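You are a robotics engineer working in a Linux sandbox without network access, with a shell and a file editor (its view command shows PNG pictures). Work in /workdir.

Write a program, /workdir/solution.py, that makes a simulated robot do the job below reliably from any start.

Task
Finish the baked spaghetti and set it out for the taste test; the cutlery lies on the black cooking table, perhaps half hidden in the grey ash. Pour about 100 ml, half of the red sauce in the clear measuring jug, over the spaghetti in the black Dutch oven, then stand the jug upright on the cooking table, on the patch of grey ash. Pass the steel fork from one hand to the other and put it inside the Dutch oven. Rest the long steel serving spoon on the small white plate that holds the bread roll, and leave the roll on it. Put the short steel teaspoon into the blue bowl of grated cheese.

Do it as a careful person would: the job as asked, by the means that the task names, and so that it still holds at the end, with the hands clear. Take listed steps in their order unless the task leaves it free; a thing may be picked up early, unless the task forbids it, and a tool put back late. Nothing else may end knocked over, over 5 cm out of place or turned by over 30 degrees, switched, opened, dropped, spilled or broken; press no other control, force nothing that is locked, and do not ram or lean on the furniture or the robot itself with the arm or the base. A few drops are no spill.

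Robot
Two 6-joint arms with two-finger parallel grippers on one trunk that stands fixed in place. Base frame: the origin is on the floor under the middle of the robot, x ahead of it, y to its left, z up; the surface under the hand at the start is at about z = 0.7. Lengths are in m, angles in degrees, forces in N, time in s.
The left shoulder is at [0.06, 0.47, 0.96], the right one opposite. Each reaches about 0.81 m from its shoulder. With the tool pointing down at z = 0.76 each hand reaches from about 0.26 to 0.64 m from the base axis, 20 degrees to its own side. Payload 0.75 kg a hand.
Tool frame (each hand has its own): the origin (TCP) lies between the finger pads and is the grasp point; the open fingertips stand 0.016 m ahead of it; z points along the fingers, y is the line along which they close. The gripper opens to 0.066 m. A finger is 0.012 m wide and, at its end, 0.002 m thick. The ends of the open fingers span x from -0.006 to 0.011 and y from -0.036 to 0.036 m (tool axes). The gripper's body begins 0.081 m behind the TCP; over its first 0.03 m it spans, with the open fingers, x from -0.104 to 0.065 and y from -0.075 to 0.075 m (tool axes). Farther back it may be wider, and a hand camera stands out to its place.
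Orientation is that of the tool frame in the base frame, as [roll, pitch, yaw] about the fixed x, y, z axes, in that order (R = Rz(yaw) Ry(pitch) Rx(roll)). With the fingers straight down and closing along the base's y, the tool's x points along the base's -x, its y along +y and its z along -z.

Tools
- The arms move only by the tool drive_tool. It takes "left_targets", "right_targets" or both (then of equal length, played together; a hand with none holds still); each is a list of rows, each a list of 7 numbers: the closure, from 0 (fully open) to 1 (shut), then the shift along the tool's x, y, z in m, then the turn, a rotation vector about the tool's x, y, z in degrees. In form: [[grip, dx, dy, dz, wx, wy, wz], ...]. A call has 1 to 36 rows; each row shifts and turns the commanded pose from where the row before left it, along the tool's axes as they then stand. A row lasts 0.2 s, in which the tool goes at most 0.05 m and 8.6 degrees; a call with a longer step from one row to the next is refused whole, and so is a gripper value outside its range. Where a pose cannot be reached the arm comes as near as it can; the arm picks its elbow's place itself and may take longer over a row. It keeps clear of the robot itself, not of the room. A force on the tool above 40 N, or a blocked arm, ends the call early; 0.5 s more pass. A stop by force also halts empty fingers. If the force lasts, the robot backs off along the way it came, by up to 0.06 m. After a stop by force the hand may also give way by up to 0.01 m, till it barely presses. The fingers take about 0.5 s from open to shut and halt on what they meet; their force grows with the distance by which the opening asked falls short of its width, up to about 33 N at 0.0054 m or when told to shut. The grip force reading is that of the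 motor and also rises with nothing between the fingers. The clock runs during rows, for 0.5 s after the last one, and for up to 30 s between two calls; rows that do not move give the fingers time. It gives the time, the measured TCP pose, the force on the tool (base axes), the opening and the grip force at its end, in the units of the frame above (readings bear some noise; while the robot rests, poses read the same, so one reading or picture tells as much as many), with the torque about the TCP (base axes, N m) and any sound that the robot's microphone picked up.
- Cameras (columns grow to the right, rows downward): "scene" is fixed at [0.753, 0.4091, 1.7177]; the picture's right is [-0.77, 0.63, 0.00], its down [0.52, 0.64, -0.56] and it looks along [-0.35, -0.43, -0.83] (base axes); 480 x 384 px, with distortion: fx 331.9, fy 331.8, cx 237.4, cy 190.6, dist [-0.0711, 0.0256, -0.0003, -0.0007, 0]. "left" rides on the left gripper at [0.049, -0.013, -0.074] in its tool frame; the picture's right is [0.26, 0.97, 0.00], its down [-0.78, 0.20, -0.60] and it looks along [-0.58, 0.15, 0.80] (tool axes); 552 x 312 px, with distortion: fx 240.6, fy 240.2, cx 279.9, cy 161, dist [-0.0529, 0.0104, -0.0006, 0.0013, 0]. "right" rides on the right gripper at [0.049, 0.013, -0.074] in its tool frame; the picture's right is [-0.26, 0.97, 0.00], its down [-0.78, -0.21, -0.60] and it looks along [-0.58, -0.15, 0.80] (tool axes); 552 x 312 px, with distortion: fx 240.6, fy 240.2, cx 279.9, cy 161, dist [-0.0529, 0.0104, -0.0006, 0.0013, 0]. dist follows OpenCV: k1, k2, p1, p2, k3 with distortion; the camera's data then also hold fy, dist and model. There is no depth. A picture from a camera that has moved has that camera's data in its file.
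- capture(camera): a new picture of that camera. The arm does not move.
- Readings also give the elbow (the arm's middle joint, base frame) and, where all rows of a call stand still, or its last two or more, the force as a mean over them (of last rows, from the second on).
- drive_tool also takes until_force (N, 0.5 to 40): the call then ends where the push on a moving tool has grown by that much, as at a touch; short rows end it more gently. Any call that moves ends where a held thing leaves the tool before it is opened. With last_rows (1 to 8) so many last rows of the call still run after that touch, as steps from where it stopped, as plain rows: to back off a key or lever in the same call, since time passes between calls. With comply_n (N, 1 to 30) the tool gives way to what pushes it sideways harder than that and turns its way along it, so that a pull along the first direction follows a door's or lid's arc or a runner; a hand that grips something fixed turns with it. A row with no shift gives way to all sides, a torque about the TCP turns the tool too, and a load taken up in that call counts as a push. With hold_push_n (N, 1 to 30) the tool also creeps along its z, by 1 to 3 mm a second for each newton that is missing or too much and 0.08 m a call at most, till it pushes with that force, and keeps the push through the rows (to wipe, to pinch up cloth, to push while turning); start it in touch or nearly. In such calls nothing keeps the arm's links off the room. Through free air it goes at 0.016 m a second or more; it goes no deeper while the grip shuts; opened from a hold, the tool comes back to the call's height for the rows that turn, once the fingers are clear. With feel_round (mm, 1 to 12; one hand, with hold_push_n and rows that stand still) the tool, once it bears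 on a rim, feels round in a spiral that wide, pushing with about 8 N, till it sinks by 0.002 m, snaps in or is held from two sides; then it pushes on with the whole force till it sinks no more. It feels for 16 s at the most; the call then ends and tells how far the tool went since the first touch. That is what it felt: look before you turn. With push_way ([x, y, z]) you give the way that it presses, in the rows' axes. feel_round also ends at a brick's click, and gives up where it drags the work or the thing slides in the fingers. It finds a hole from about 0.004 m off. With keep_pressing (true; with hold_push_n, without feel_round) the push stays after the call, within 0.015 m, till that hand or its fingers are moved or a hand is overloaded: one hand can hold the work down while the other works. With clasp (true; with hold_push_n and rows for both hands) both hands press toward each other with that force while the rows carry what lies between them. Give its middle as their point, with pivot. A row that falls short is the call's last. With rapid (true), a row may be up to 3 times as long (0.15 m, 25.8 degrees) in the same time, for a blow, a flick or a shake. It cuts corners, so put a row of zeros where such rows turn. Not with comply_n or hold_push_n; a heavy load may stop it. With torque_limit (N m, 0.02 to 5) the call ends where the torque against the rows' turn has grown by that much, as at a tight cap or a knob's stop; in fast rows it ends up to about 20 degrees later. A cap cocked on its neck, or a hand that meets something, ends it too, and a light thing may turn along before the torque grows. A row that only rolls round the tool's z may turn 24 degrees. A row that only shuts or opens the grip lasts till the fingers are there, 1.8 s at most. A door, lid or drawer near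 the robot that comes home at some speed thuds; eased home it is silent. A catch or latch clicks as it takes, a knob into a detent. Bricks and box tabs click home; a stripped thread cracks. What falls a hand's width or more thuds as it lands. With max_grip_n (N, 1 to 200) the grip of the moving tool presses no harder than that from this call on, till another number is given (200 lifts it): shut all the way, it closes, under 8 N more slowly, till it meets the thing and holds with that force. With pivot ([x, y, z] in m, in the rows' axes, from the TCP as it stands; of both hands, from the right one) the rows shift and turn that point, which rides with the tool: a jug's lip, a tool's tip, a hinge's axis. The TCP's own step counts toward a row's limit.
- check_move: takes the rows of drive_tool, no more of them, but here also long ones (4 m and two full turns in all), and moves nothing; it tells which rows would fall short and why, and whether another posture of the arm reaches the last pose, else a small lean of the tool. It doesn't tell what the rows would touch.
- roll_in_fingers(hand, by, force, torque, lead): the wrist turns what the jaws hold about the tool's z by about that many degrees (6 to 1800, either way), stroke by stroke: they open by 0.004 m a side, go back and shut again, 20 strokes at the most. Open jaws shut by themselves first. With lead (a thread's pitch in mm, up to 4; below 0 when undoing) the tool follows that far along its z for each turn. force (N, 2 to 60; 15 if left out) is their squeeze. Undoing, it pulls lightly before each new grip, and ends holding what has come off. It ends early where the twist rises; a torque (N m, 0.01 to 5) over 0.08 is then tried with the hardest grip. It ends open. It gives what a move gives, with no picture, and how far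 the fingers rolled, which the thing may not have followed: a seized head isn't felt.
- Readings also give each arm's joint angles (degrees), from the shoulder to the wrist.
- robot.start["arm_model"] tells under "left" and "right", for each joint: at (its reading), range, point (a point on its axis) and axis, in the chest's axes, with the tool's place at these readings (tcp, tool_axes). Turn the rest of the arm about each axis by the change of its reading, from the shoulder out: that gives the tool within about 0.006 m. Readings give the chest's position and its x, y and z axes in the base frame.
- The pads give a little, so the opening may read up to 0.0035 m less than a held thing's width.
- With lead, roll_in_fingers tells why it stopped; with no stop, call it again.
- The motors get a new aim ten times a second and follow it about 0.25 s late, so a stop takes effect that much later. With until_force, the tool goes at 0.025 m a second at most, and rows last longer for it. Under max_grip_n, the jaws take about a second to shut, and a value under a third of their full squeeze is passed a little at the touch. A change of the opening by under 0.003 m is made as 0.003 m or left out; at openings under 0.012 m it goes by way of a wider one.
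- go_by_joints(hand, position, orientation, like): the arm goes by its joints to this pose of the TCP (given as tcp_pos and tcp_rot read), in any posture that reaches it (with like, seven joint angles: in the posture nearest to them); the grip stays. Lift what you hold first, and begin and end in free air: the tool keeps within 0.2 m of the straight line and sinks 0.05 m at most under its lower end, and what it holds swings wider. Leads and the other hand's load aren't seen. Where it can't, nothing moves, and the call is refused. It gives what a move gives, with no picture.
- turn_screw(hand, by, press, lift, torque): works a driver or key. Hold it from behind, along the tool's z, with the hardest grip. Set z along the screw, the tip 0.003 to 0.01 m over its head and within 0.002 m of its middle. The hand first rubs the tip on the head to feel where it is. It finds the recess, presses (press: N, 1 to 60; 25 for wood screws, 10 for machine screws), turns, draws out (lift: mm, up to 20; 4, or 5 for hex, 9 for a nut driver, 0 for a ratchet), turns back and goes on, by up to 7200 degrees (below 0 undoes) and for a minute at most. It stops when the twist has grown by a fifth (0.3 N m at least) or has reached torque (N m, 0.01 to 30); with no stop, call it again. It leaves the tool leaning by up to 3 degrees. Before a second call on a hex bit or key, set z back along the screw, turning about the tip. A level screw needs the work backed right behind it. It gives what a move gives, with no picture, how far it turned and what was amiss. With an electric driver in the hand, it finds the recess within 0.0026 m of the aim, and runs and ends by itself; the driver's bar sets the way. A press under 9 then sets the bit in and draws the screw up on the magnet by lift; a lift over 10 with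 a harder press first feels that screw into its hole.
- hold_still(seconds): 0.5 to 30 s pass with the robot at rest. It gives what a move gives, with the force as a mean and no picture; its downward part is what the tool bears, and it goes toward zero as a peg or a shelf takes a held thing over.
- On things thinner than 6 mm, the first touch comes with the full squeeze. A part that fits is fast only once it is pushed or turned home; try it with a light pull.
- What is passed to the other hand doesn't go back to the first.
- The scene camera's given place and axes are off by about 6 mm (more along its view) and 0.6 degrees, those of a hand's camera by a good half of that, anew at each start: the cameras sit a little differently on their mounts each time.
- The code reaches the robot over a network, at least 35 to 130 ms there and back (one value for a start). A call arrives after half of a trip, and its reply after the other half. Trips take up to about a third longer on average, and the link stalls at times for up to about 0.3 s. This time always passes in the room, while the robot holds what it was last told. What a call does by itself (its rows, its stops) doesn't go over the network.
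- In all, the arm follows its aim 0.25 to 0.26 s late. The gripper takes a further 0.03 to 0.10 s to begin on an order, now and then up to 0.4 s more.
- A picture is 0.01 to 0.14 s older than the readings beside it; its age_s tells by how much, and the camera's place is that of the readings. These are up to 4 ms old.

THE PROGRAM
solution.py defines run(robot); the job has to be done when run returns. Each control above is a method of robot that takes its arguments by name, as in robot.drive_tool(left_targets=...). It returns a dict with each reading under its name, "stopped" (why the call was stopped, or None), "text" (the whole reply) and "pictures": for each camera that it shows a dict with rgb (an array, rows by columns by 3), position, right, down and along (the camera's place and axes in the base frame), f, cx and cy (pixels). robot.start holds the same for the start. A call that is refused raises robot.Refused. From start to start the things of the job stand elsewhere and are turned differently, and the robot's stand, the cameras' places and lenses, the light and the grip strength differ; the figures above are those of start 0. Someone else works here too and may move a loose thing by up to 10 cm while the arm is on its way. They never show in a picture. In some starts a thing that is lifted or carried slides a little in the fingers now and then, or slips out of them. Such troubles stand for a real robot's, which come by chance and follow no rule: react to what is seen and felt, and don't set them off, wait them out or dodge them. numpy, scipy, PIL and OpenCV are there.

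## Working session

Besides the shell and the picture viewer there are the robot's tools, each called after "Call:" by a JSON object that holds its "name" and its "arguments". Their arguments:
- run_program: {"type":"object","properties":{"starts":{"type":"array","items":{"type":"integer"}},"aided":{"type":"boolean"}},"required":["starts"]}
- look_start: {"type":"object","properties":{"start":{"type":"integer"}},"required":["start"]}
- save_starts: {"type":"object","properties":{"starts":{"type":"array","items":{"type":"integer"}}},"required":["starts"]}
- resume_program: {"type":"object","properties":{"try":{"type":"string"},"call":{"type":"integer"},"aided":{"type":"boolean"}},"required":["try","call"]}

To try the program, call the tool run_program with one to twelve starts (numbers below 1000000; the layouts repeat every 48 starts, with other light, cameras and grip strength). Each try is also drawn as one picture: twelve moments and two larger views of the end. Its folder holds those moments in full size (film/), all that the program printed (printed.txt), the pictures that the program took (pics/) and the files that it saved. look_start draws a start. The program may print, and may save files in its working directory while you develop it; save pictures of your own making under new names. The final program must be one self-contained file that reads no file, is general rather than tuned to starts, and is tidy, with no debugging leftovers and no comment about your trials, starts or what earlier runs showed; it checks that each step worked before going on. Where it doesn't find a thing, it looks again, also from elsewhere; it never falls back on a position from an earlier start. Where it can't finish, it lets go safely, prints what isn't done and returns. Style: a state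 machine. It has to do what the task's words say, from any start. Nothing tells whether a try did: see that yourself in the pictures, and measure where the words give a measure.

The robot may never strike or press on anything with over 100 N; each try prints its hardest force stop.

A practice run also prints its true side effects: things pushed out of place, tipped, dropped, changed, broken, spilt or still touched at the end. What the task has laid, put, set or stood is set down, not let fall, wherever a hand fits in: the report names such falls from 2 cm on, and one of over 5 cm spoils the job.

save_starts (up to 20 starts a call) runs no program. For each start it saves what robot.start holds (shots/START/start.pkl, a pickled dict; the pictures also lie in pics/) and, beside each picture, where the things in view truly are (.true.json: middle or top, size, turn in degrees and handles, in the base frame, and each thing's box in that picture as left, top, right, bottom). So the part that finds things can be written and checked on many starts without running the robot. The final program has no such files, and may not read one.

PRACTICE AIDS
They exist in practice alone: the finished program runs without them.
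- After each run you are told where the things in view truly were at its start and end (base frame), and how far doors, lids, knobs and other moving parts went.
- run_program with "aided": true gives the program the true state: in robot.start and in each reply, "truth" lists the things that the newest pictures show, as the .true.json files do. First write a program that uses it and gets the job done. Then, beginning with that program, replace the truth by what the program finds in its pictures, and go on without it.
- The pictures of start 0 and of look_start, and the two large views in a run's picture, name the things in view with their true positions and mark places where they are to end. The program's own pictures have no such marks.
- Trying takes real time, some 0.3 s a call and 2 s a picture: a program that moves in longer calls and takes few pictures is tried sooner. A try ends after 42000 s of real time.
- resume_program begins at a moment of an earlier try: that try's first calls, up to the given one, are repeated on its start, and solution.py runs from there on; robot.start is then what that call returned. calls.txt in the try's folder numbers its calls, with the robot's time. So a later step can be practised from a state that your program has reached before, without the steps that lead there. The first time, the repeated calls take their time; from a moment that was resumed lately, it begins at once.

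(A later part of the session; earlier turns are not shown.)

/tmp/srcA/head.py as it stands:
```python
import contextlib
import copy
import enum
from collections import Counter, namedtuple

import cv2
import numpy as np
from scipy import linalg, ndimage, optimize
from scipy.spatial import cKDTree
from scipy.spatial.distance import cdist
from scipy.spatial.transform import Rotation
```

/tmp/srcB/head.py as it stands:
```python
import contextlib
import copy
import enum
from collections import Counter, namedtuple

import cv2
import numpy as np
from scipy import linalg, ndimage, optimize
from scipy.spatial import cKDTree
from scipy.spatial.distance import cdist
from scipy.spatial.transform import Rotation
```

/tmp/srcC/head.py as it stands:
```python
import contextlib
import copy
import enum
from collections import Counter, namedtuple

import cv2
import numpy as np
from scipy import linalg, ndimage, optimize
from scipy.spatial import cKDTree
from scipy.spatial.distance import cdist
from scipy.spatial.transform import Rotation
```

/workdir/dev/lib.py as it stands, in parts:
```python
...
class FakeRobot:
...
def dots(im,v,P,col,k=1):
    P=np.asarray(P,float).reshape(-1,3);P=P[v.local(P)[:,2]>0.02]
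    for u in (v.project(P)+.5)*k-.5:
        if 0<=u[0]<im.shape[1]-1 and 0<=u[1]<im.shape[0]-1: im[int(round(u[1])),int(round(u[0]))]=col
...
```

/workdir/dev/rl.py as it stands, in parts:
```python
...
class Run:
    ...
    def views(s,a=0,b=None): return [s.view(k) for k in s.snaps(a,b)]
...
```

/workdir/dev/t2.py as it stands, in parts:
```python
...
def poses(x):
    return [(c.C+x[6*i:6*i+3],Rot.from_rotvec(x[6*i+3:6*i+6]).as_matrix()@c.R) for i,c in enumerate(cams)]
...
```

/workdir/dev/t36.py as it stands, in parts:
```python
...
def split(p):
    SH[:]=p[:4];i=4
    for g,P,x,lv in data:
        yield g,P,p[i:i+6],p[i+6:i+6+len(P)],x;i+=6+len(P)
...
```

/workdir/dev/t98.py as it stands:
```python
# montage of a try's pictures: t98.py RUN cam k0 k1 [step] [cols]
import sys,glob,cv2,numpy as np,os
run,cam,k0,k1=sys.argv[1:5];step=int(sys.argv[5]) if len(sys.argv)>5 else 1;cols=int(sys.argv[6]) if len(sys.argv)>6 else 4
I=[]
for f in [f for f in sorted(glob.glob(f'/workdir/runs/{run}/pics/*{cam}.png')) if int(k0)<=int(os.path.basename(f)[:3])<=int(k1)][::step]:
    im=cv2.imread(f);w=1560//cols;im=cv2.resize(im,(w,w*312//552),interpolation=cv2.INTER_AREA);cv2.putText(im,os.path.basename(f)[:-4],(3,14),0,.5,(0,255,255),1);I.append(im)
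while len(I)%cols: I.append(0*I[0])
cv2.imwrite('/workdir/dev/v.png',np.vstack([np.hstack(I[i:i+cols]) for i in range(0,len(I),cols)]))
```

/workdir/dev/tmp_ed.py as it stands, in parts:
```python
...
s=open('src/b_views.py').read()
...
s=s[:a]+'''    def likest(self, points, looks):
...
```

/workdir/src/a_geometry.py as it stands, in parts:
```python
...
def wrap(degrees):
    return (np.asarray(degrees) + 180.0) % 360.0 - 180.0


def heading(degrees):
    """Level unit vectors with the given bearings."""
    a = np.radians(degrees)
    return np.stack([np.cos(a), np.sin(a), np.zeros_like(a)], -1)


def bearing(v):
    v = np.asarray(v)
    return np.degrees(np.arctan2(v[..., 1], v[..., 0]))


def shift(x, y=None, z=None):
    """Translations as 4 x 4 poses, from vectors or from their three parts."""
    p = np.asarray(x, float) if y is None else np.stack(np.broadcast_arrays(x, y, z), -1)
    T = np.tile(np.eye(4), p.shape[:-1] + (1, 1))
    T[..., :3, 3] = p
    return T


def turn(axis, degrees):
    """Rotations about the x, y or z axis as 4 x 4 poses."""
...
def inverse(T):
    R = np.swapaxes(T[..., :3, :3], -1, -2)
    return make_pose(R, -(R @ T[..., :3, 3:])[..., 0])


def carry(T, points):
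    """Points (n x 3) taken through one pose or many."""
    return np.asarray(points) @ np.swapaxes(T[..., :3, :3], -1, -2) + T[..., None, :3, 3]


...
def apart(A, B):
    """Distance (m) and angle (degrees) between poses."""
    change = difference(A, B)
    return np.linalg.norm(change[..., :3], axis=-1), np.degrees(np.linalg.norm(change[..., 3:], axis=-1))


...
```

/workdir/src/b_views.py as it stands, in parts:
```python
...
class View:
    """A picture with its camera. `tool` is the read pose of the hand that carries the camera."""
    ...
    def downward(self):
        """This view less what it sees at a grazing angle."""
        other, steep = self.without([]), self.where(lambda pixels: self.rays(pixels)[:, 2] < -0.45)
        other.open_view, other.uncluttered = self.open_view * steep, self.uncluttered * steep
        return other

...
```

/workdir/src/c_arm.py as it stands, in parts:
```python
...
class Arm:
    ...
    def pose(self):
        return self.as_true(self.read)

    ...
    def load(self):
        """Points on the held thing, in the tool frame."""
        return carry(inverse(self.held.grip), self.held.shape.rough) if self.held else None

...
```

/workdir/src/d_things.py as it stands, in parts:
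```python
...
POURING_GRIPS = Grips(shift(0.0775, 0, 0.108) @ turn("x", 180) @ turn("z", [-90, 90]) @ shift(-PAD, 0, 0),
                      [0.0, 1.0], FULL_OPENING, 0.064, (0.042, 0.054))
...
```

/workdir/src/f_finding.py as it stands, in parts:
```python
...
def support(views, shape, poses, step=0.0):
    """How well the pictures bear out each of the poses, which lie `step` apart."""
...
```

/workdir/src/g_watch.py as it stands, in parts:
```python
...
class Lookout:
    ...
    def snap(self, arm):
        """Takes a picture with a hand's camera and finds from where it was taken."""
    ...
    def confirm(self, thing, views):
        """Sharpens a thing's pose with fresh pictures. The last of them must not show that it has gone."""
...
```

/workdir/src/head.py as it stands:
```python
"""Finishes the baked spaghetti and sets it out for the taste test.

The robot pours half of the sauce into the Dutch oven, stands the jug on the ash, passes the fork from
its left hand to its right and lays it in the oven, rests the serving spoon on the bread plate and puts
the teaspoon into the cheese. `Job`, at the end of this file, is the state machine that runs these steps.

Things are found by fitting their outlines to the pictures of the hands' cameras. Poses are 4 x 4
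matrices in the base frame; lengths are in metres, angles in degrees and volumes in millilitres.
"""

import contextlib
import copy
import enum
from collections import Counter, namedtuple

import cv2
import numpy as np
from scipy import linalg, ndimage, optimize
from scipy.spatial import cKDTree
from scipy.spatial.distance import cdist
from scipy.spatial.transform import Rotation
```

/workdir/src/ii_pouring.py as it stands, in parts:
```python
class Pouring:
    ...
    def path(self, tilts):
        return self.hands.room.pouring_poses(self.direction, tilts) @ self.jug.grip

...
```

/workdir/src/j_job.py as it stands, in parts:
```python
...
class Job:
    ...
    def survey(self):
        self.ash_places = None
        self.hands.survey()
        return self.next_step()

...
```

View /workdir/dev/v.png

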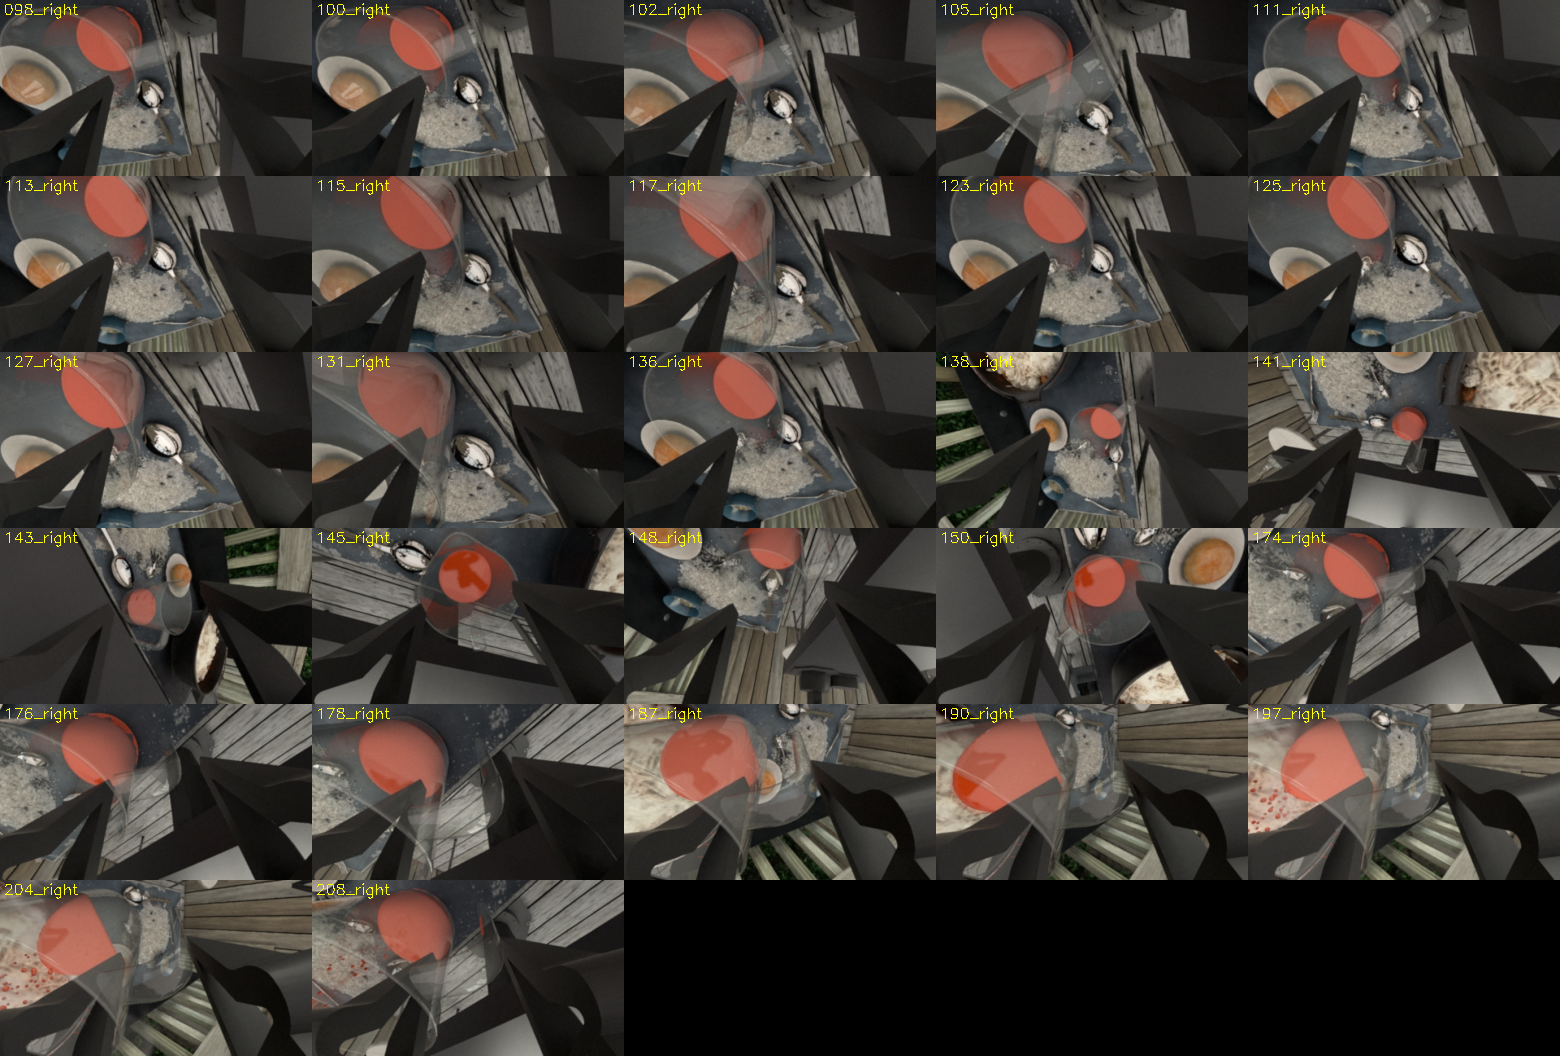

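```bash
cd /workdir && cat src/f_finding.py | sed -n 1,150p; grep -n "def jug_shape" -A28 src/d_things.py; grep -n "^class Thing" -A48 src/d_things.py
```

```text
# ------------------------------------------------------------------ finding things

BLURS = (0.6, 1.2, 2.4, 4.8)


def edge_support(view, shape, poses, blur):
    """For each pose and outline point, how well the picture's edges run along the outline."""
    points = carry(poses, shape.outline)
    here = view.project(points)
    onward = view.project(carry(poses, shape.outline + 0.002 * shape.tangents))
    return (pick(view.edges(blur), here) * doubled(onward - here)).sum(-1)


def colour_support(view, shape, poses):
    return sum(weight * view.sample(view.colour(colour), carry(poses, points)).mean(-1)
               for colour, points, weight in shape.patches)


def in_sight(view, shape, pose):
    """The share of a thing's outline that lies in the open part of a picture."""
    return view.sample(view.open_view, carry(pose, shape.outline)).mean()


def support(views, shape, poses, step=0.0):
    """How well the pictures bear out each of the poses, which lie `step` apart."""
    total = np.zeros(poses.shape[:-2])
    for view in views:
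        pixels = step * view.K[0, 0] / np.linalg.norm(view.eye - poses.reshape(-1, 4, 4)[0, :3, 3])
        blur = BLURS[np.searchsorted((1.3, 2.6, 5.2), pixels)]
        total += edge_support(view, shape, poses, blur).mean(-1) + 0.15 * colour_support(view, shape, poses)
    return total


def refine(views, shape, pose, reach=0.008):
    """The best pose within about `reach` of the given one, in the plane on which the thing rests."""
    views = [view for view in views if in_sight(view, shape, pose) > 0.15]
    step = reach / 2
    while step > 0.0002:
        span = np.arange(-2, 3) * step
        x, y, yaw = combinations(span, span, np.degrees(span / shape.lever) if shape.lever else [0])
        poses = pose @ shift(x, y, 0) @ turn("z", yaw)
        pose = poses[np.argmax(support(views, shape, poses, step) - 1e-3 * np.hypot(x, y) - 1e-6 * np.abs(yaw))]
        step /= 2.2
    return pose


def refine_freely(views, shape, pose, about, spread):
    """The best pose near the given one in space. `spread` tells by how much the thing may well have
    shifted (m) along the axes of the frame `about` and turned (degrees) round them."""
    spread = np.r_[spread[:3], np.radians(spread[3:])]
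    chance, best, size = np.random.default_rng(0), np.zeros((1, 6)), 1.0
    for count in (2400, 800, 600, 400, 400, 400):
        changes = np.vstack([best, best[np.arange(count) % len(best)] + size * chance.standard_normal((count, 6))])
        poses = about @ nudged(np.eye(4), changes * spread) @ inverse(about) @ pose
        scores = support(views, shape, poses, 0.4 * size * spread[:3].max()) - 0.004 * len(views) * (changes ** 2).sum(1)
        best, size = changes[np.argsort(-scores)[:count // 60]], size * 0.5
    return poses[scores.argmax()]


def finger_offset(views):
    """By how much the open fingers seem to be off their place, in the pictures of one hand's camera."""
    view = copy.copy(views[0])
    view.fields = {blur: np.mean([edge_field(other.rgb, np.float32(1), blur) for other in views], 0) for blur in BLURS}
    seen = refine_freely([view], SHAPES["fingers"], view.true_tool, view.true_tool, (0.005, 0.005, 0.006, 0, 0, 0))
    return (inverse(view.true_tool) @ seen)[:3, 3]


def evidence(views, shape, pose, least_sight=0.3):
    """The mean support of a pose in the pictures that show it, as a share of what is usual,
    and how many whole sightings these pictures make."""
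    sight = sum(in_sight(view, shape, pose) for view in views)
    return float(support(views, shape, pose[None])[0] / max(sight, least_sight) / shape.usual), sight


def exposed(views, shape, pose):
    """The share of a piece's outline that lies above the ash or beside it."""
    low = shape.outline[shape.outline[:, 2] < ASH_TOP]
    beside = carry(pose, (low * [1, 0, 0] + ASH_TOP * UP + np.array([[[0, -0.012, 0]], [[0, 0.012, 0]]])).reshape(-1, 3))
    pale = sum(view.sample(view.colour("pale"), beside) for view in views).reshape(2, -1)
    return 1 - (pale > 0).all(0).sum() / len(shape.outline)


def peaks(scores, poses, count, spacing):
    """The best poses that lie apart from each other."""
    scores, found = scores.copy(), []
    for _ in range(count):
        found.append(poses[np.argmax(scores)])
        scores[np.linalg.norm(poses[:, :2, 3] - found[-1][:2, 3], axis=1) < spacing] = -np.inf
    return found


def rival(view, shape, pose):
    """The best of the poses to which a thing may have been pushed from the given one."""
    step = 0.005
    offsets = level_grid((-0.11, -0.11), (0.111, 0.111), step, 0.0).reshape(-1, 3)
    poses = shift(offsets[np.linalg.norm(offsets, axis=1) > 0.012]) @ pose
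    scores = np.concatenate([support([view], shape, part, step) for part in np.array_split(poses, 8)])
    found = np.array([refine([view], shape, peak, step) for peak in peaks(scores, poses, 4, 0.015)])
    return found[support([view], shape, found).argmax()]


def find_by_colour(views, shape, low, high):
    """The pose of a thing whose origin lies between the given corners."""
    poses = shift(level_grid(low, high, 0.008, TABLE_Z).reshape(-1, 3))
    sight = sum(view.sample(view.open_view, carry(poses, shape.outline[::8])).mean(-1) for view in views)
    scores = sum(colour_support(view, shape, poses) for view in views) / (sight + 1)
    found = [refine(views, shape, pose, 0.012) for pose in peaks(scores, poses, 4, 0.011) + peaks(scores, poses, 3, 0.03)[1:]]
    return max(found, key=lambda pose: evidence(views, shape, pose, 1.0)[0])


def find_handle(views, shape, pose):
    """The jug's pose with its handle, and whether it clearly beats other turns of the jug."""
    yaws = np.arange(0, 360, 3.0)
    poses = pose @ turn("z", yaws)
    scores = support(views, shape, poses, 0.002)
    best = np.argmax(scores)
    others = scores[np.abs(wrap(yaws - yaws[best])) > 25]
    return refine(views, shape, poses[best], 0.003), scores[best] - others.max() > 3 * others.std()


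class EdgeStack:
    """The edges of several pictures, laid on levels just above the table and averaged."""

    STEP = 0.0015
    LEVELS = np.array([0.003, 0.008, 0.013, 0.018])

    def __init__(self, views, low, high):
        self.grid = level_grid(low, high, self.STEP, TABLE_Z)
        self.fields = []
        for level in self.LEVELS:
            total, sight = 0, 0
            for view in views:
                points = self.grid + level * UP
                pixels = view.project(points)
                steep = np.clip(2 * unit(view.eye - points)[..., 2] - 0.7, 0, 1).astype(np.float32)
                total = total + edge_field(pick(view.rgb, pixels), steep * pick(view.uncluttered, pixels), 0.8)
                sight = sight + steep * pick(view.open_view, pixels)
            self.fields.append(total / (sight + 0.7)[..., None])

    def candidates(self, shape, count):
        """The poses in which a shape's outline gathers the most edges."""
        pad = int(np.abs(shape.outline).max() / self.STEP) + 6
        fields = [np.pad(np.clip(field, -0.8, 0.8).transpose(2, 0, 1), ((0, 0), (pad, pad), (pad, pad))) for field in self.fields]
        rows, columns = self.grid.shape[:2]
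        levels = np.abs(shape.outline[:, 2:] - self.LEVELS).argmin(1)
        poses, scores = [], []
        for yaw in np.arange(0, 360, 0.0035 * 57.3 / shape.lever):
            spin = turn("z", yaw)
            cells = np.round(carry(spin, shape.outline)[:, :2] / self.STEP).astype(int) + pad
            wanted = doubled(carry(spin, shape.tangents)[:, 1::-1])
76:def jug_shape(volume):
77-    """The jug with so many ml of sauce, its handle along x."""
78-    level = SAUCE_BOTTOM + volume * 1e-6 / (np.pi * sauce_radius(0.015) ** 2)
79-    rim = ring(0.0595 + 0.012 * np.exp(-((np.linspace(0, 360, 145) - 180) / 17) ** 2), 0.145, 144)
80-    bar = np.array([[0.060, 0, 0.134], [0.085, 0, 0.134], [0.096, 0, 0.128], [0.099, 0, 0.115], [0.099, 0, 0.040]])
81-    sides = [bar + [0, y, 0] for y in (-0.01, 0.01)]
82-    surface = np.vstack([turned_surface([(JUG_FOOT, 0), (0.060, 0.145)]), rim] + [resampled(side, 0.005)[0] for side in sides])
83-    patches = [("sauce", np.vstack([ring(0.02, level, 6), ring(0.04, level, 12)]), 1.0)]
84-    return Shape([rim, ring(sauce_radius(level), level)] + sides, surface, 0.63, patches, radius=0.06, lever=0.1, step=0.005)
85-
86-
87-def table_shape():
88-    """The left end of the table, from its near left corner."""
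89-    def border(inset):
90-        return np.array([[inset, -0.42, 0], [inset, -inset, 0], [TABLE_DEPTH - 0.03, -inset, 0]])
91-
92-    patches = [("slate", resampled(border(inset), 0.02)[0], weight) for inset, weight in ((0.018, 1.0), (-0.012, -1.0))]
93-    return Shape([border(0.0), border(0.005)], border(0.0), 0.85, patches, lever=0.4, step=0.015)
94-
95-
96-def finger_shape():
97-    """The edges of the open fingers that a hand's camera sees, in the tool frame."""
98-    edges = np.array([[[0.007, 0.004, TIP], [0.0153, 0.0164, -0.02]], [[0.007, 0, TIP], [-0.0021, 0, TIP]],
99-                      [[-0.0021, 0, TIP], [-0.0183, 0.0043, -0.03]]]) + [0, FULL_OPENING / 2, 0]
100-    edges = np.vstack([edges, edges * [1, -1, 1]])
101-    return Shape(edges, edges.reshape(-1, 3), 0.8, step=0.0012)
102-
103-
104-SHAPES = {
138:class Thing:
139-    """A thing of the job. `pose` is None until it is found; while it is held, `grip` is the tool's pose in its frame.
140-    `misses` counts the grasps that failed in a row, and `absences` the searches.
141-    It is `done` once it has been put at its place, and `checked` once it has been seen there."""
142-
143-    def __init__(self, name):
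144-        self.name, self.shape = name, SHAPES[name]
145-        self.pose = self.grip = self.last_seen = None
146-        self.strength, self.misses, self.absences = 1.0, 0, 0
147-        self.done = self.checked = False
148-
149-    @property
150-    def centre(self):
151-        return self.pose[:3, 3]
152-
153-    @property
154-    def standing(self):
155-        """Whether it rests at a known place."""
156-        return self.pose is not None and self.grip is None
157-
158-    @property
159-    def lost(self):
160-        return self.absences > 1
161-
162-    def points(self):
163-        return carry(self.pose, self.shape.surface)
164-
165-    def forget(self):
166-        self.last_seen, self.pose, self.done = self.centre, None, False
167-
168-    @contextlib.contextmanager
169-    def supposed_at(self, pose):
170-        """Lets a plan take the thing to be somewhere else, or nowhere."""
171-        real = self.pose
172-        self.pose = pose
173-        try:
174-            yield
175-        finally:
176-            self.pose = real
177-
178-
179-def lying(x, y, yaw):
180-    """Poses of things that stand or lie on the table."""
181-    return shift(x, y, TABLE_Z) @ turn("z", yaw)
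182-
183-
184-class Grips:
185-    """Ways to take a thing: poses of the tool in its frame, their costs, the fingers' opening on the way in
186-    and on the way out, and the least and the greatest opening while they hold it."""
```

```bash
cd /workdir && cat dev/t92.py | head -70; for s in 164 182; do ls runs/034_start$s/pics/*.png | xargs -n1 basename | head -24 | sed 's/.png//' | tr '\n' ' '; echo; done
```

```text
# margins of the colour searches on logged surveys; AUG="gain r b" changes the pictures
from rl import *
NM={'oven':'dutch oven','plate':'bread plate','roll':'bread plate','bowl':'parmesan bowl','jug':'measuring jug'}
rng=np.random.default_rng(int(os.environ.get('SEED',0)))
S={}
for run in sys.argv[1:]:
    R=Run(run);g=np.exp(rng.choice([-1,1])*.2+np.r_[rng.normal(0,.03),0,rng.normal(0,.03)])
    for p in R.rb.start['pictures'].values() if os.environ.get('AUG') else (): p['rgb']=np.clip(p['rgb']*g+.5,0,255).astype(np.uint8)
    V=[R.view(k) for k in R.snaps()[:11]];T={}
    for v in V[::-1]: T.update(v.truth)
    o=''
    if os.environ.get('AUG'):
        o+=str(np.round(g,2).tolist())
        for v in V: v.rgb=np.clip(v.rgb*g+.5,0,255).astype(np.uint8)
    L=Lookout.__new__(Lookout);L.arms=R.arms(R.find('>survey'))[0];L.room=Planner(L.arms);L.things=L.room.things;L.views=V;bad=False
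    for th in [L.room.table]+[L.things[n] for n in NM]:
        p,s,d=L.search(th);th.pose=p
        c=np.array(T['bread plate']['centre'])+[-.28,.41,0] if th.name=='table' else np.array(T[NM[th.name]]['centre'])
        e=np.linalg.norm((p[:3,3]-c)[:2])*1e3
        S.setdefault(th.name,[]).append(s)
        if e>40 or s<.5: o+=f' {th.name} e{e:.0f} s{s:.2f}';bad=True
    if bad: print(run,o,flush=True)
print({k:np.round(np.percentile(v,[0,10,50]),2).tolist() for k,v in S.items()})
000_left 000_right 000_scene 006_left 008_left 011_left 013_left 016_left 018_left 022_right 025_right 028_right 030_right 033_right 036_right 040_left 043_left 046_left 049_left 052_left 055_left 057_left 060_left 063_left 
000_left 000_right 000_scene 006_left 008_left 011_left 014_left 016_left 019_left 023_right 025_right 028_right 031_right 033_right 036_right 040_left 044_left 049_left 056_left 064_left 066_left 069_left 071_left 074_left xargs: basename: terminated by signal 13
xargs: basename: terminated by signal 13
```

```bash
cd /workdir/dev && cat > pp.py <<'P'
# replays the pictures of an unlogged try through Lookout
from lib import *
from PIL import Image
class Play(Hands):
    def __init__(s,run):
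        n=int(run.split('start')[1]);rb=FakeRobot(pickle.load(open(f'/workdir/shots/{n}/start.pkl','rb')))
        s.T={t['name']:t for f in glob.glob(f'/workdir/shots/{n}/pics/*.true.json') for t in json.load(open(f))['things']}
        super().__init__(rb);s.m0={a.name:a.mount.copy() for a in s.arms}
        s.files=[f for f in sorted(glob.glob(f'/workdir/runs/{run}/pics/*.json')) if 'scene' not in f and '/000' not in f];s.i=0
    def next(s,k=None):
        if k is not None: s.i=[int(os.path.basename(f)[:3]) for f in s.files].index(k)
        f=s.files[s.i];s.i+=1;k,c=os.path.basename(f)[:-5].split('_')
        p=json.load(open(f));p['rgb']=np.array(Image.open(f[:-4]+'png').convert('RGB'))
        a=getattr(s,c);a.read=View(p).pose@inverse(s.m0[c]);s.robot.capture=lambda camera:{'pictures':{c:p}}
        v=s.snap(a);v.k=int(k);return v
    def look(s,*a): return s.next()
    def park(s,a): pass
P
cat > t99.py <<'P'
from pp import *
for run in sys.argv[1:]:
    P=Play(run);s0=P.search
    def search(th):
        r=s0(th)
        if th.name=='jug':
            V=[v.downward() for v in P.views];yaws=np.arange(0,360,3.);ps=shift(r[0][:3,3])@turn('z',yaws);sc=support(V,th.shape,ps,.002)
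            t=P.T['measuring jug'];print(run,len(P.views),'jug',r[0][:2,3]*1e3,round(bearing(r[0][:3,0])),round(r[1],2),r[2],'true',(np.array(t['centre'])-.015*heading(t['yaw']))[:2]*1e3,t['yaw'])
        return r
    P.search=search
    try: P.survey()
    except Exception as e: print(e)
P
export OMP_NUM_THREADS=1 OPENBLAS_NUM_THREADS=1; python3 t99.py 034_start164 034_start182; ls ../runs/034_start164/pics/*right.png | xargs -n1 basename | cut -c1-3 | tr '\n' ' '; python3 t98.py 034_start164 right 60 215 1 5
```

```text
034_start164 11 jug [327.8  22.3] -180 1.05 True true [330.  20.] 180.0
034_start182 11 jug [326. -32.] 179 0.93 False true [330. -30.] 180.0
034_start182 12 jug [326.1 -31.9] 179 0.89 True true [330. -30.] 180.0
000 022 025 028 030 033 036 094 096 098 102 105 113 115 139 141 143 145 150 154 158 165 167 168 170 172 174 177 185 199 203 205 213 216 223 230 233 270 272 274 276 279 287 293 295 
```

View /workdir/dev/v.png

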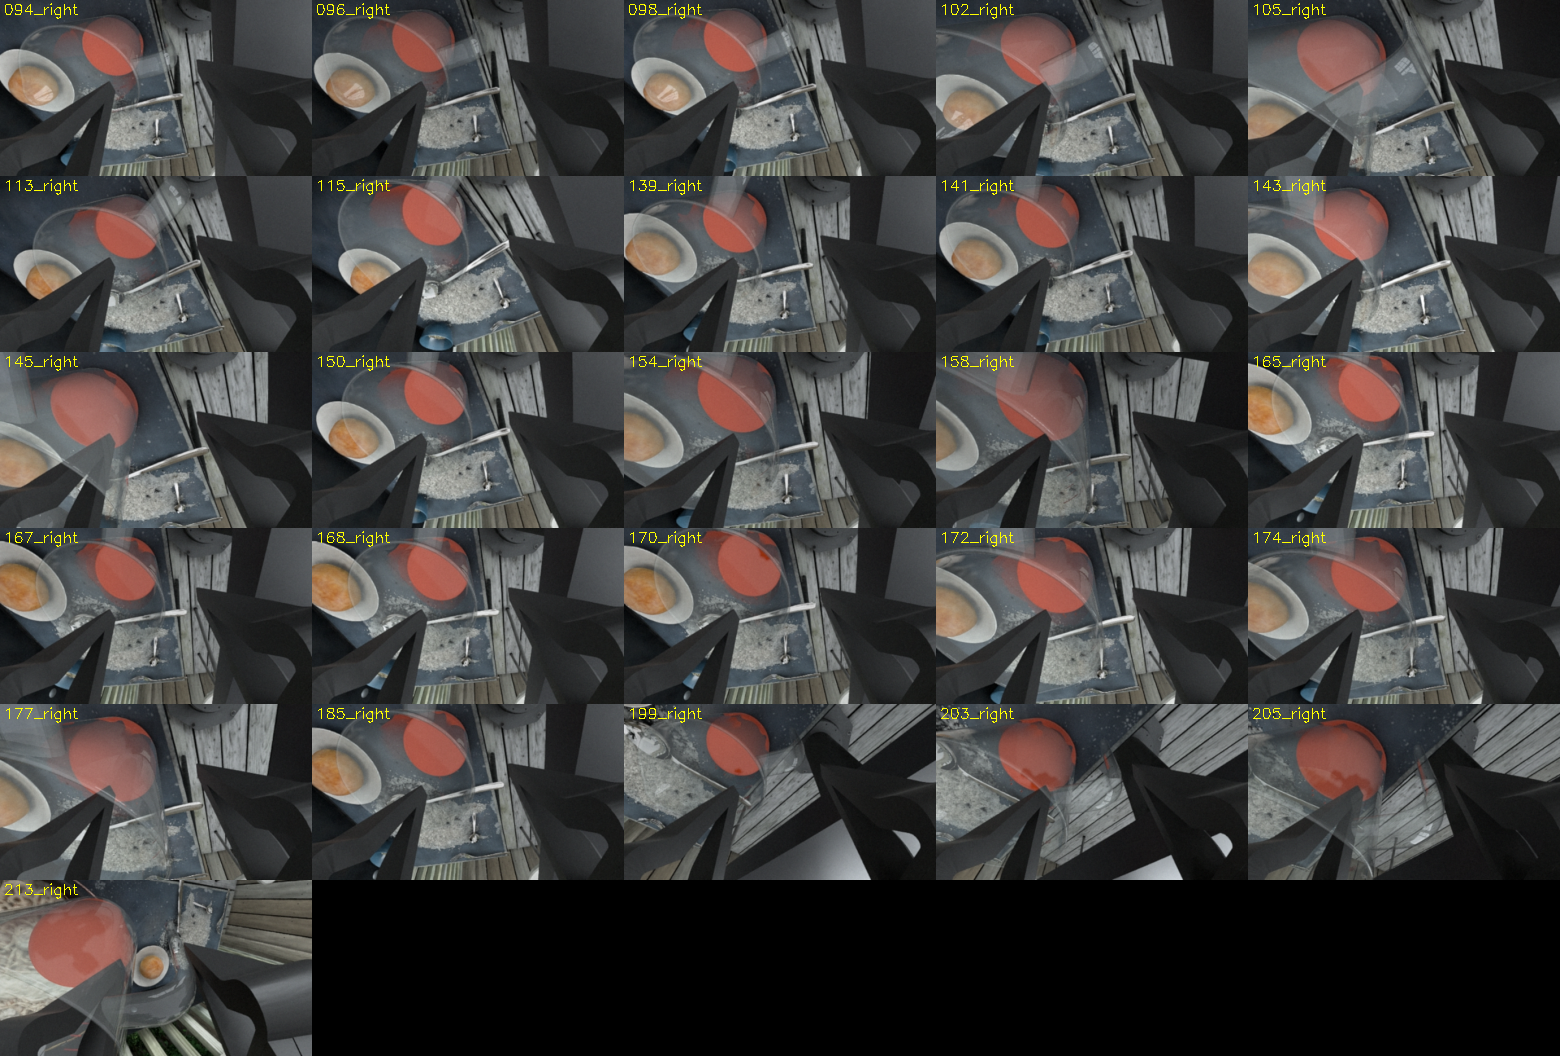

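```bash
cd /workdir/dev && cat > t100.py <<'P'
from pp import *
ims=[]
for run,ks in (('034_start164',(94,96,98,102)),('034_start182',(98,100,102,105))):
    P=Play(run);P.survey();jug=P.things['jug'];p0=jug.pose.copy();views=[]
    for k in ks:
        v=P.next(k);views.append(v);before=jug.pose@POURING_GRIPS.poses[0]
        P.confirm(jug,views)
        if apart(before,jug.pose@POURING_GRIPS.poses[0])[0]>=.004: del views[:-1]
        yaws=np.arange(-30,31,3.);ps=shift(jug.centre-p0[:3,3])@p0@turn('z',yaws)
        print(k,v.located,(jug.centre-p0[:3,3])[:2]*1e3,round(wrap(bearing(jug.pose[:3,0])-bearing(p0[:3,0]))),np.round(support([v],jug.shape,ps,.002)*100).astype(int))
        im=bgr(v,1);dots(im,v,carry(jug.pose,jug.shape.outline),(0,255,0));dots(im,v,carry(p0,jug.shape.outline),(0,255,255));ims.append(cv2.resize(im[:220,:400],None,fx=1.9,fy=1.9,interpolation=cv2.INTER_NEAREST))
cv2.imwrite('v.png',np.hstack([np.vstack(ims[0:1]+ims[2:4]),np.vstack(ims[4:7])]))
P
export OMP_NUM_THREADS=1 OPENBLAS_NUM_THREADS=1; python3 t100.py
```

```text
94 True [-0.5 -0.2] 1 [33 35 37 36 31 31 31 31 31 30 32 30 28 26 25 25 27 28 25 24 29]
96 True [-0.2 -0.2] 1 [35 38 38 33 31 32 32 26 26 27 30 29 27 28 31 26 24 24 28 24 22]
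98 True [-0.2 -0.2] 1 [34 38 41 40 34 34 35 32 30 28 33 30 28 30 26 25 25 26 23 24 24]
102 True [ 0.  -0.5] 1 [20 20 23 27 27 23 22 22 20 19 19 19 21 16 15 17 18 12 14 13 12]
98 True [-1.  -0.3] -7 [34 34 36 36 33 30 32 30 32 30 32 30 29 29 29 28 26 24 25 24 24]
100 True [-0.8 -0.4] -8 [31 34 37 41 39 40 39 36 34 35 37 32 32 34 32 29 28 28 26 26 27]
102 True [-0.8 -0.7] -8 [24 26 30 31 29 26 27 26 24 22 24 25 20 22 20 22 20 22 19 20 18]
105 True [-0.8 -0.5] -8 [20 20 22 23 25 25 25 26 26 25 24 26 25 19 21 21 22 17 19 19 18]
```

View /workdir/dev/v.png

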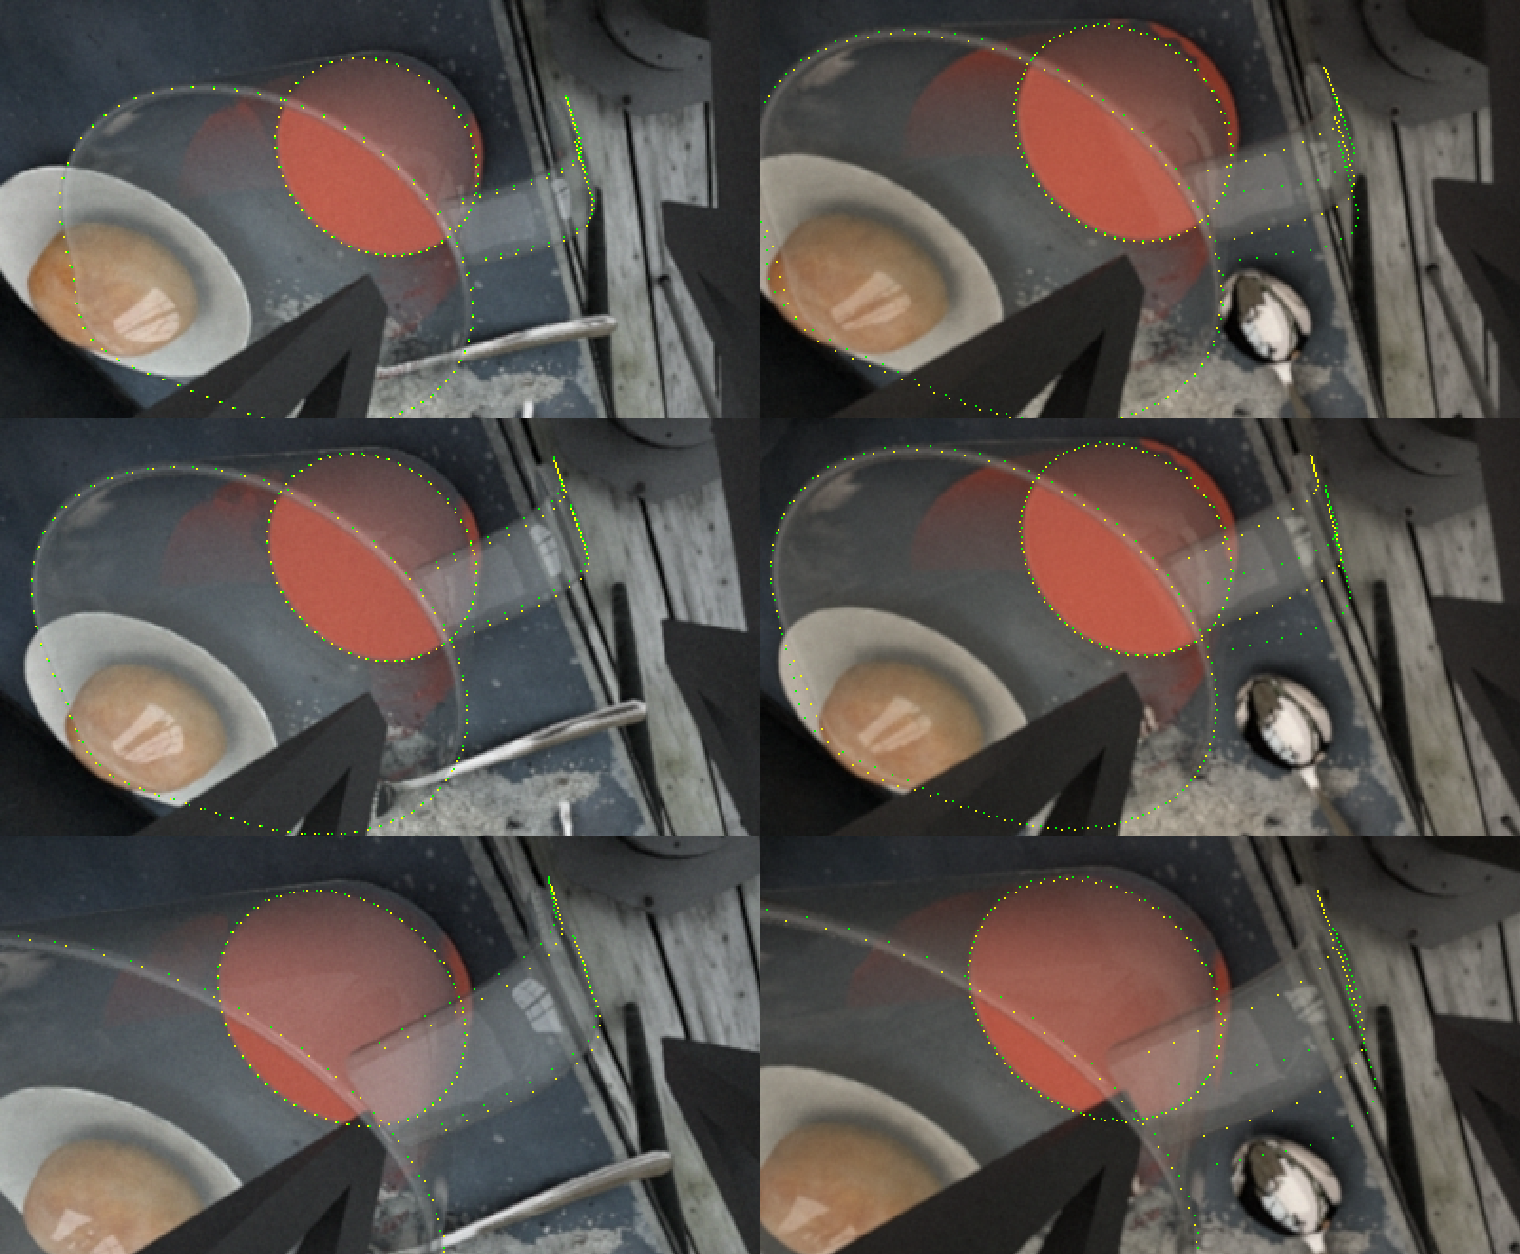

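```bash
cd /workdir; cat dev/rl.py dev/dbg.py; grep -n "^class Shape" -A32 src/d_things.py; sed -n 104,137p src/d_things.py; grep -n "POURING_GRIPS\b" -B1 -A4 src/d_things.py; ls -d runs/03[0-3]_*/log.pkl | wc -l
```

```text
from lib import *
class Run:
    """a logged run of dev/dbg.py"""
    def __init__(s,run):
        s.log=load_log(run);s.rb=FakeRobot(s.log[0][2]);s.marks=[(k,r['tag']) for k,(n,a,r) in enumerate(s.log) if n=='mark']
    def find(s,tag,n=0): return [k for k,t in s.marks if t==tag][n]
    def arms(s,k):
        arms=[Arm(s.rb,n) for n in('left','right')]
        m=[r for n,a,r in s.log[:k+1] if n=='mark'][-1];rd=[r for n,a,r in s.log[:k+1] if 'left_tcp_pos' in r][-1]
        for a,mo,w in zip(arms,m['mount'],m['w']): a.note(rd);a.mount=mo;a.error_weights=w;a.mask_margin=7
        return arms,m
    def room(s,k):
        arms,m=s.arms(k);P=Planner(arms);P.table.pose=m['table']
        for n,(p,g,d) in m['things'].items(): t=P.things[n];t.pose,t.grip,t.done=p,g,d
        for a,h in zip(arms,m['held']):
            if h: a.held=P.things[h];a.grips=GRIPS[h]
        P.ash=m['ash'];return P
    def view(s,k):
        n,a,r=s.log[k];cam=a['camera']
        if cam=='scene': v=View(r['pictures'][cam])
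        else:
            arm=Arm(s.rb,cam);arm.note([r for n,a,r in s.log[:k+1] if 'left_tcp_pos' in r][-1]);e,loc,arm.mount,arm.mask_margin,held=r['placed']
            if held: arm.held=Thing(held[0]);arm.held.grip=held[1]
            v=View(r['pictures'][cam],arm);v.place(e);v.located=loc;v.held=held
        v.k=k;v.name=cam;v.truth={t['name']:t for t in r.get('truth') or []};return v
    def snaps(s,a=0,b=None): return [k for k in range(a,b or len(s.log)) if s.log[k][0]=='capture']
    def views(s,a=0,b=None): return [s.view(k) for k in s.snaps(a,b)]
    def show(s,a,b,names=()):
        for k in range(a,min(b,len(s.log))):
            n,arg,r=s.log[k]
            if n=='mark': print(k,r['tag']);continue
            t=' '.join(f"{t['name'][:7]}{np.round(np.array(t['centre'])*1e3).astype(int)}t{t.get('tilt')}y{t.get('yaw')}" for t in r.get('truth') or [] if t['name'] in names)
            if n=='capture': print(k,'cap',arg['camera'][0],int(r.get('placed',(0,0))[1]),t);continue
            h='left' if 'left_targets' in arg or arg.get('hand')=='left' else 'right'
            print(k,n[:4],h[0],len(arg.get(h+'_targets',[])),np.round(np.array(r[h+'_tcp_pos'])*1e3).astype(int),np.round(r[h+'_force']).astype(int),r[h+'_gripper_width'],r['stopped'] or '',r['text'].split('sound')[1][:60] if 'sound' in r['text'] else '')
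import time,traceback
def run(robot):
    robot=Rec(robot);job=Job(robot);W=job.hands;robot.marks=[];t0=time.time()
    def mark(tag):
        robot.log.append(('mark',{},dict(tag=tag,things={k:(None if t.pose is None else t.pose.copy(),None if t.grip is None else t.grip.copy(),t.done) for k,t in W.things.items()},
            held=[a.held and a.held.name for a in W.arms],pose=[a.pose for a in W.arms],mount=[a.mount for a in W.arms],w=[a.error_weights for a in W.arms],table=W.room.table.pose,ash=W.ash,sauce=W.sauce,
            lag=[a.lag.copy() for a in W.arms],strength={k:t.strength for k,t in W.things.items()})))
    def hook(o,n):
        f=getattr(o,n)
        def g(*a,**k):
            mark('>'+n)
            r=f(*a,**k);mark('<'+n);return r
        setattr(o,n,g)
    for s in State:
        if s.value: hook(job,s.value)
    for n in ('take','put','grasp','let_go','verify','confirm','follow_oven'): hook(W,n)
    snap=W.snap
    def snap2(arm):
        v=snap(arm);robot.log[-1][2]['placed']=(v.error.copy(),v.located,arm.mount.copy(),arm.mask_margin,arm.held and (arm.held.name,arm.held.grip.copy()));return v
    W.snap=snap2
    try: job.run()
    except Exception: print(traceback.format_exc()[-900:])
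    finally:
        print(' '.join(''.join(w[:2] for w in r['tag'][1:].split('_')) for n,a,r in robot.log if n=='mark' and r['tag'][0]=='>' and r['tag'][1:] in [s.value for s in State]),f'left {W.sauce:.0f} keep {job.sauce_to_keep or 0:.0f} real {time.time()-t0:.0f}')
        robot.save()
39:class Shape:
40-    """A thing's form in its own frame, whose origin is on the table under it.
41-
42-    `curves` show as edges in pictures, `patches` are points of known colour and `surface` serves to
43-    keep clear of the thing. `usual` is the evidence that pictures give of it. A round thing has a `radius`;
44-    one whose turn can be seen has a `lever`.
45-    """
46-
47-    def __init__(self, curves, surface, usual, patches=(), radius=0.0, lever=0.0, step=0.006):
48-        parts = [resampled(curve, step) for curve in curves]
49-        self.outline, self.tangents = (np.vstack(part) for part in zip(*parts))
50-        self.surface, self.usual, self.patches, self.radius, self.lever = surface, usual, patches, radius, lever
51-        self.rough = thinned(surface, 3 * step)
52-        self.height = surface[:, 2].max()
53-
54-
55-class Cutlery(Shape):
56-    """A piece of cutlery, from its stations (x towards the head, half width, height of its edge)."""
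57-
58-    def __init__(self, stations, usual, extra=()):
59-        self.stations = np.array(stations)
60-        sides = [self.stations * [1, side, 1] for side in (1, -1)]
61-        edge = np.vstack([resampled(self.stations, 0.005)[0], self.stations[[0, -1]]])
62-        surface = np.vstack([edge * [1, share, 1] for share in (-1, 0, 1)])
63-        super().__init__(sides + list(extra), surface, usual, lever=self.stations[-1, 0], step=0.004)
64-
65-    def at(self, x):
66-        """The point of the middle line at x."""
67-        return np.stack([x, np.zeros_like(x), np.interp(x, self.stations[:, 0], self.stations[:, 2])], -1)
68-
69-
70-def spoon_bowl(first, last, half_width, low, high):
71-    a = np.radians(np.linspace(12, 180, 12))
SHAPES = {
    "fingers": finger_shape(),
    "table": table_shape(),
    "jug": jug_shape(2 * PORTION),
    "oven": Shape([ring(0.161, 0.153), ring(0.143, 0.09)],
                  turned_surface([(0.15, 0), (0.165, 0.11), (0.192, 0.135), (0.165, 0.155), (0.146, 0.155), (0.14, 0.115),
                                  (0.115, 0.115), (0.10, 0.088), (0.0, 0.098)], 0.009), 0.7,
                  [("pale", np.vstack([ring(0.06, 0.09, 8), ring(0.13, 0.09, 24)]), 2.0), ("pale", ring(0.153, 0.15, 24), -2.0)],
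                  0.163, step=0.012),
    "plate": Shape([ring(0.080, 0.019)], turned_surface([(0.045, 0.009), (0.080, 0.019)], 0.005), 1.5,
                   [("bread", ring(0.015, 0.04, 8), 0.6), ("pale", ring(0.068, 0.017, 16), 1.0),
                    ("pale", ring(0.092, 0.02, 16), -0.5)], 0.08),
    "roll": Shape([ring(0.044, 0.024)],
                  turned_surface([(0.037, 0.012), (0.039, 0.022), (0.035, 0.034), (0.024, 0.046), (0.0, 0.053)], 0.005), 0.7,
                  [("bread", ring(0.034, 0.03, 16), 1.5), ("bread", ring(0.056, 0.035, 16), -1.5)], 0.045),
    "bowl": Shape([ring(0.0525, 0.055)],
                  turned_surface([(0.035, 0.0), (0.046, 0.025), (0.0525, 0.056), (0.042, 0.033), (0.0, 0.033)], 0.005), 0.8,
                  [("blue", ring(0.047, 0.05, 16), 1.0), ("cheese", ring(0.015, 0.025, 8), 0.7)], 0.0525),
    "serving spoon": Cutlery([[-0.134, 0.002, 0.002], [-0.128, 0.009, 0.002], [-0.08, 0.0078, 0.004], [-0.03, 0.006, 0.011],
                              [0.015, 0.0037, 0.017], [0.044, 0.004, 0.018]] + spoon_bowl(0.052, 0.134, 0.0288, 0.016, 0.018), 0.8),
    "fork": Cutlery([[-0.0975, 0.002, 0.002], [-0.093, 0.0052, 0.002], [-0.04, 0.0045, 0.0065], [0.002, 0.0027, 0.011],
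                     [0.014, 0.003, 0.012], [0.035, 0.0104, 0.008], [0.048, 0.0125, 0.006], [0.07, 0.012, 0.009],
                     [0.0975, 0.0105, 0.019]], 0.7,
                    [[[0.05, y, 0.006], [0.07, y, 0.009], [0.0975, y, 0.019]] for y in (-0.0065, 0, 0.0065)]),
    "teaspoon": Cutlery([[-0.07, 0.001, 0.001], [-0.066, 0.0045, 0.001], [-0.045, 0.0038, 0.003], [0.005, 0.0019, 0.0105],
                         [0.021, 0.0022, 0.0125]] + spoon_bowl(0.026, 0.069, 0.0145, 0.011, 0.011), 0.6),
}
CUTLERY = ("fork", "serving spoon", "teaspoon")
FORK_HANDLE = Cutlery([[-0.0975, 0.002, 0.002], [-0.093, 0.0052, 0.002], [-0.045, 0.0046, 0.006]], 0.7)
FORK_TINES = Shape([[[0.05, side * y, 0.006], [0.066, side * y, 0.008], [0.08, side * y, 0.012]]
                    for y in (0.0015, 0.005, 0.008, 0.012) for side in (-1, 1)], SHAPES["fork"].surface, 1.0, step=0.003)
FORK_ON_ITS_FACE = turn("x", 180) @ shift(0, 0, -0.0125)


221-# For pouring, one finger lies on the handle's bar and the other inside the wall, so that the jug cannot swing.
222:POURING_GRIPS = Grips(shift(0.0775, 0, 0.108) @ turn("x", 180) @ turn("z", [-90, 90]) @ shift(-PAD, 0, 0),
223-                      [0.0, 1.0], FULL_OPENING, 0.064, (0.042, 0.054))
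224-PASSING_GRIPS = back_grips()
225-GRIPS = {
226-    "jug": wall_grips(),
48
```

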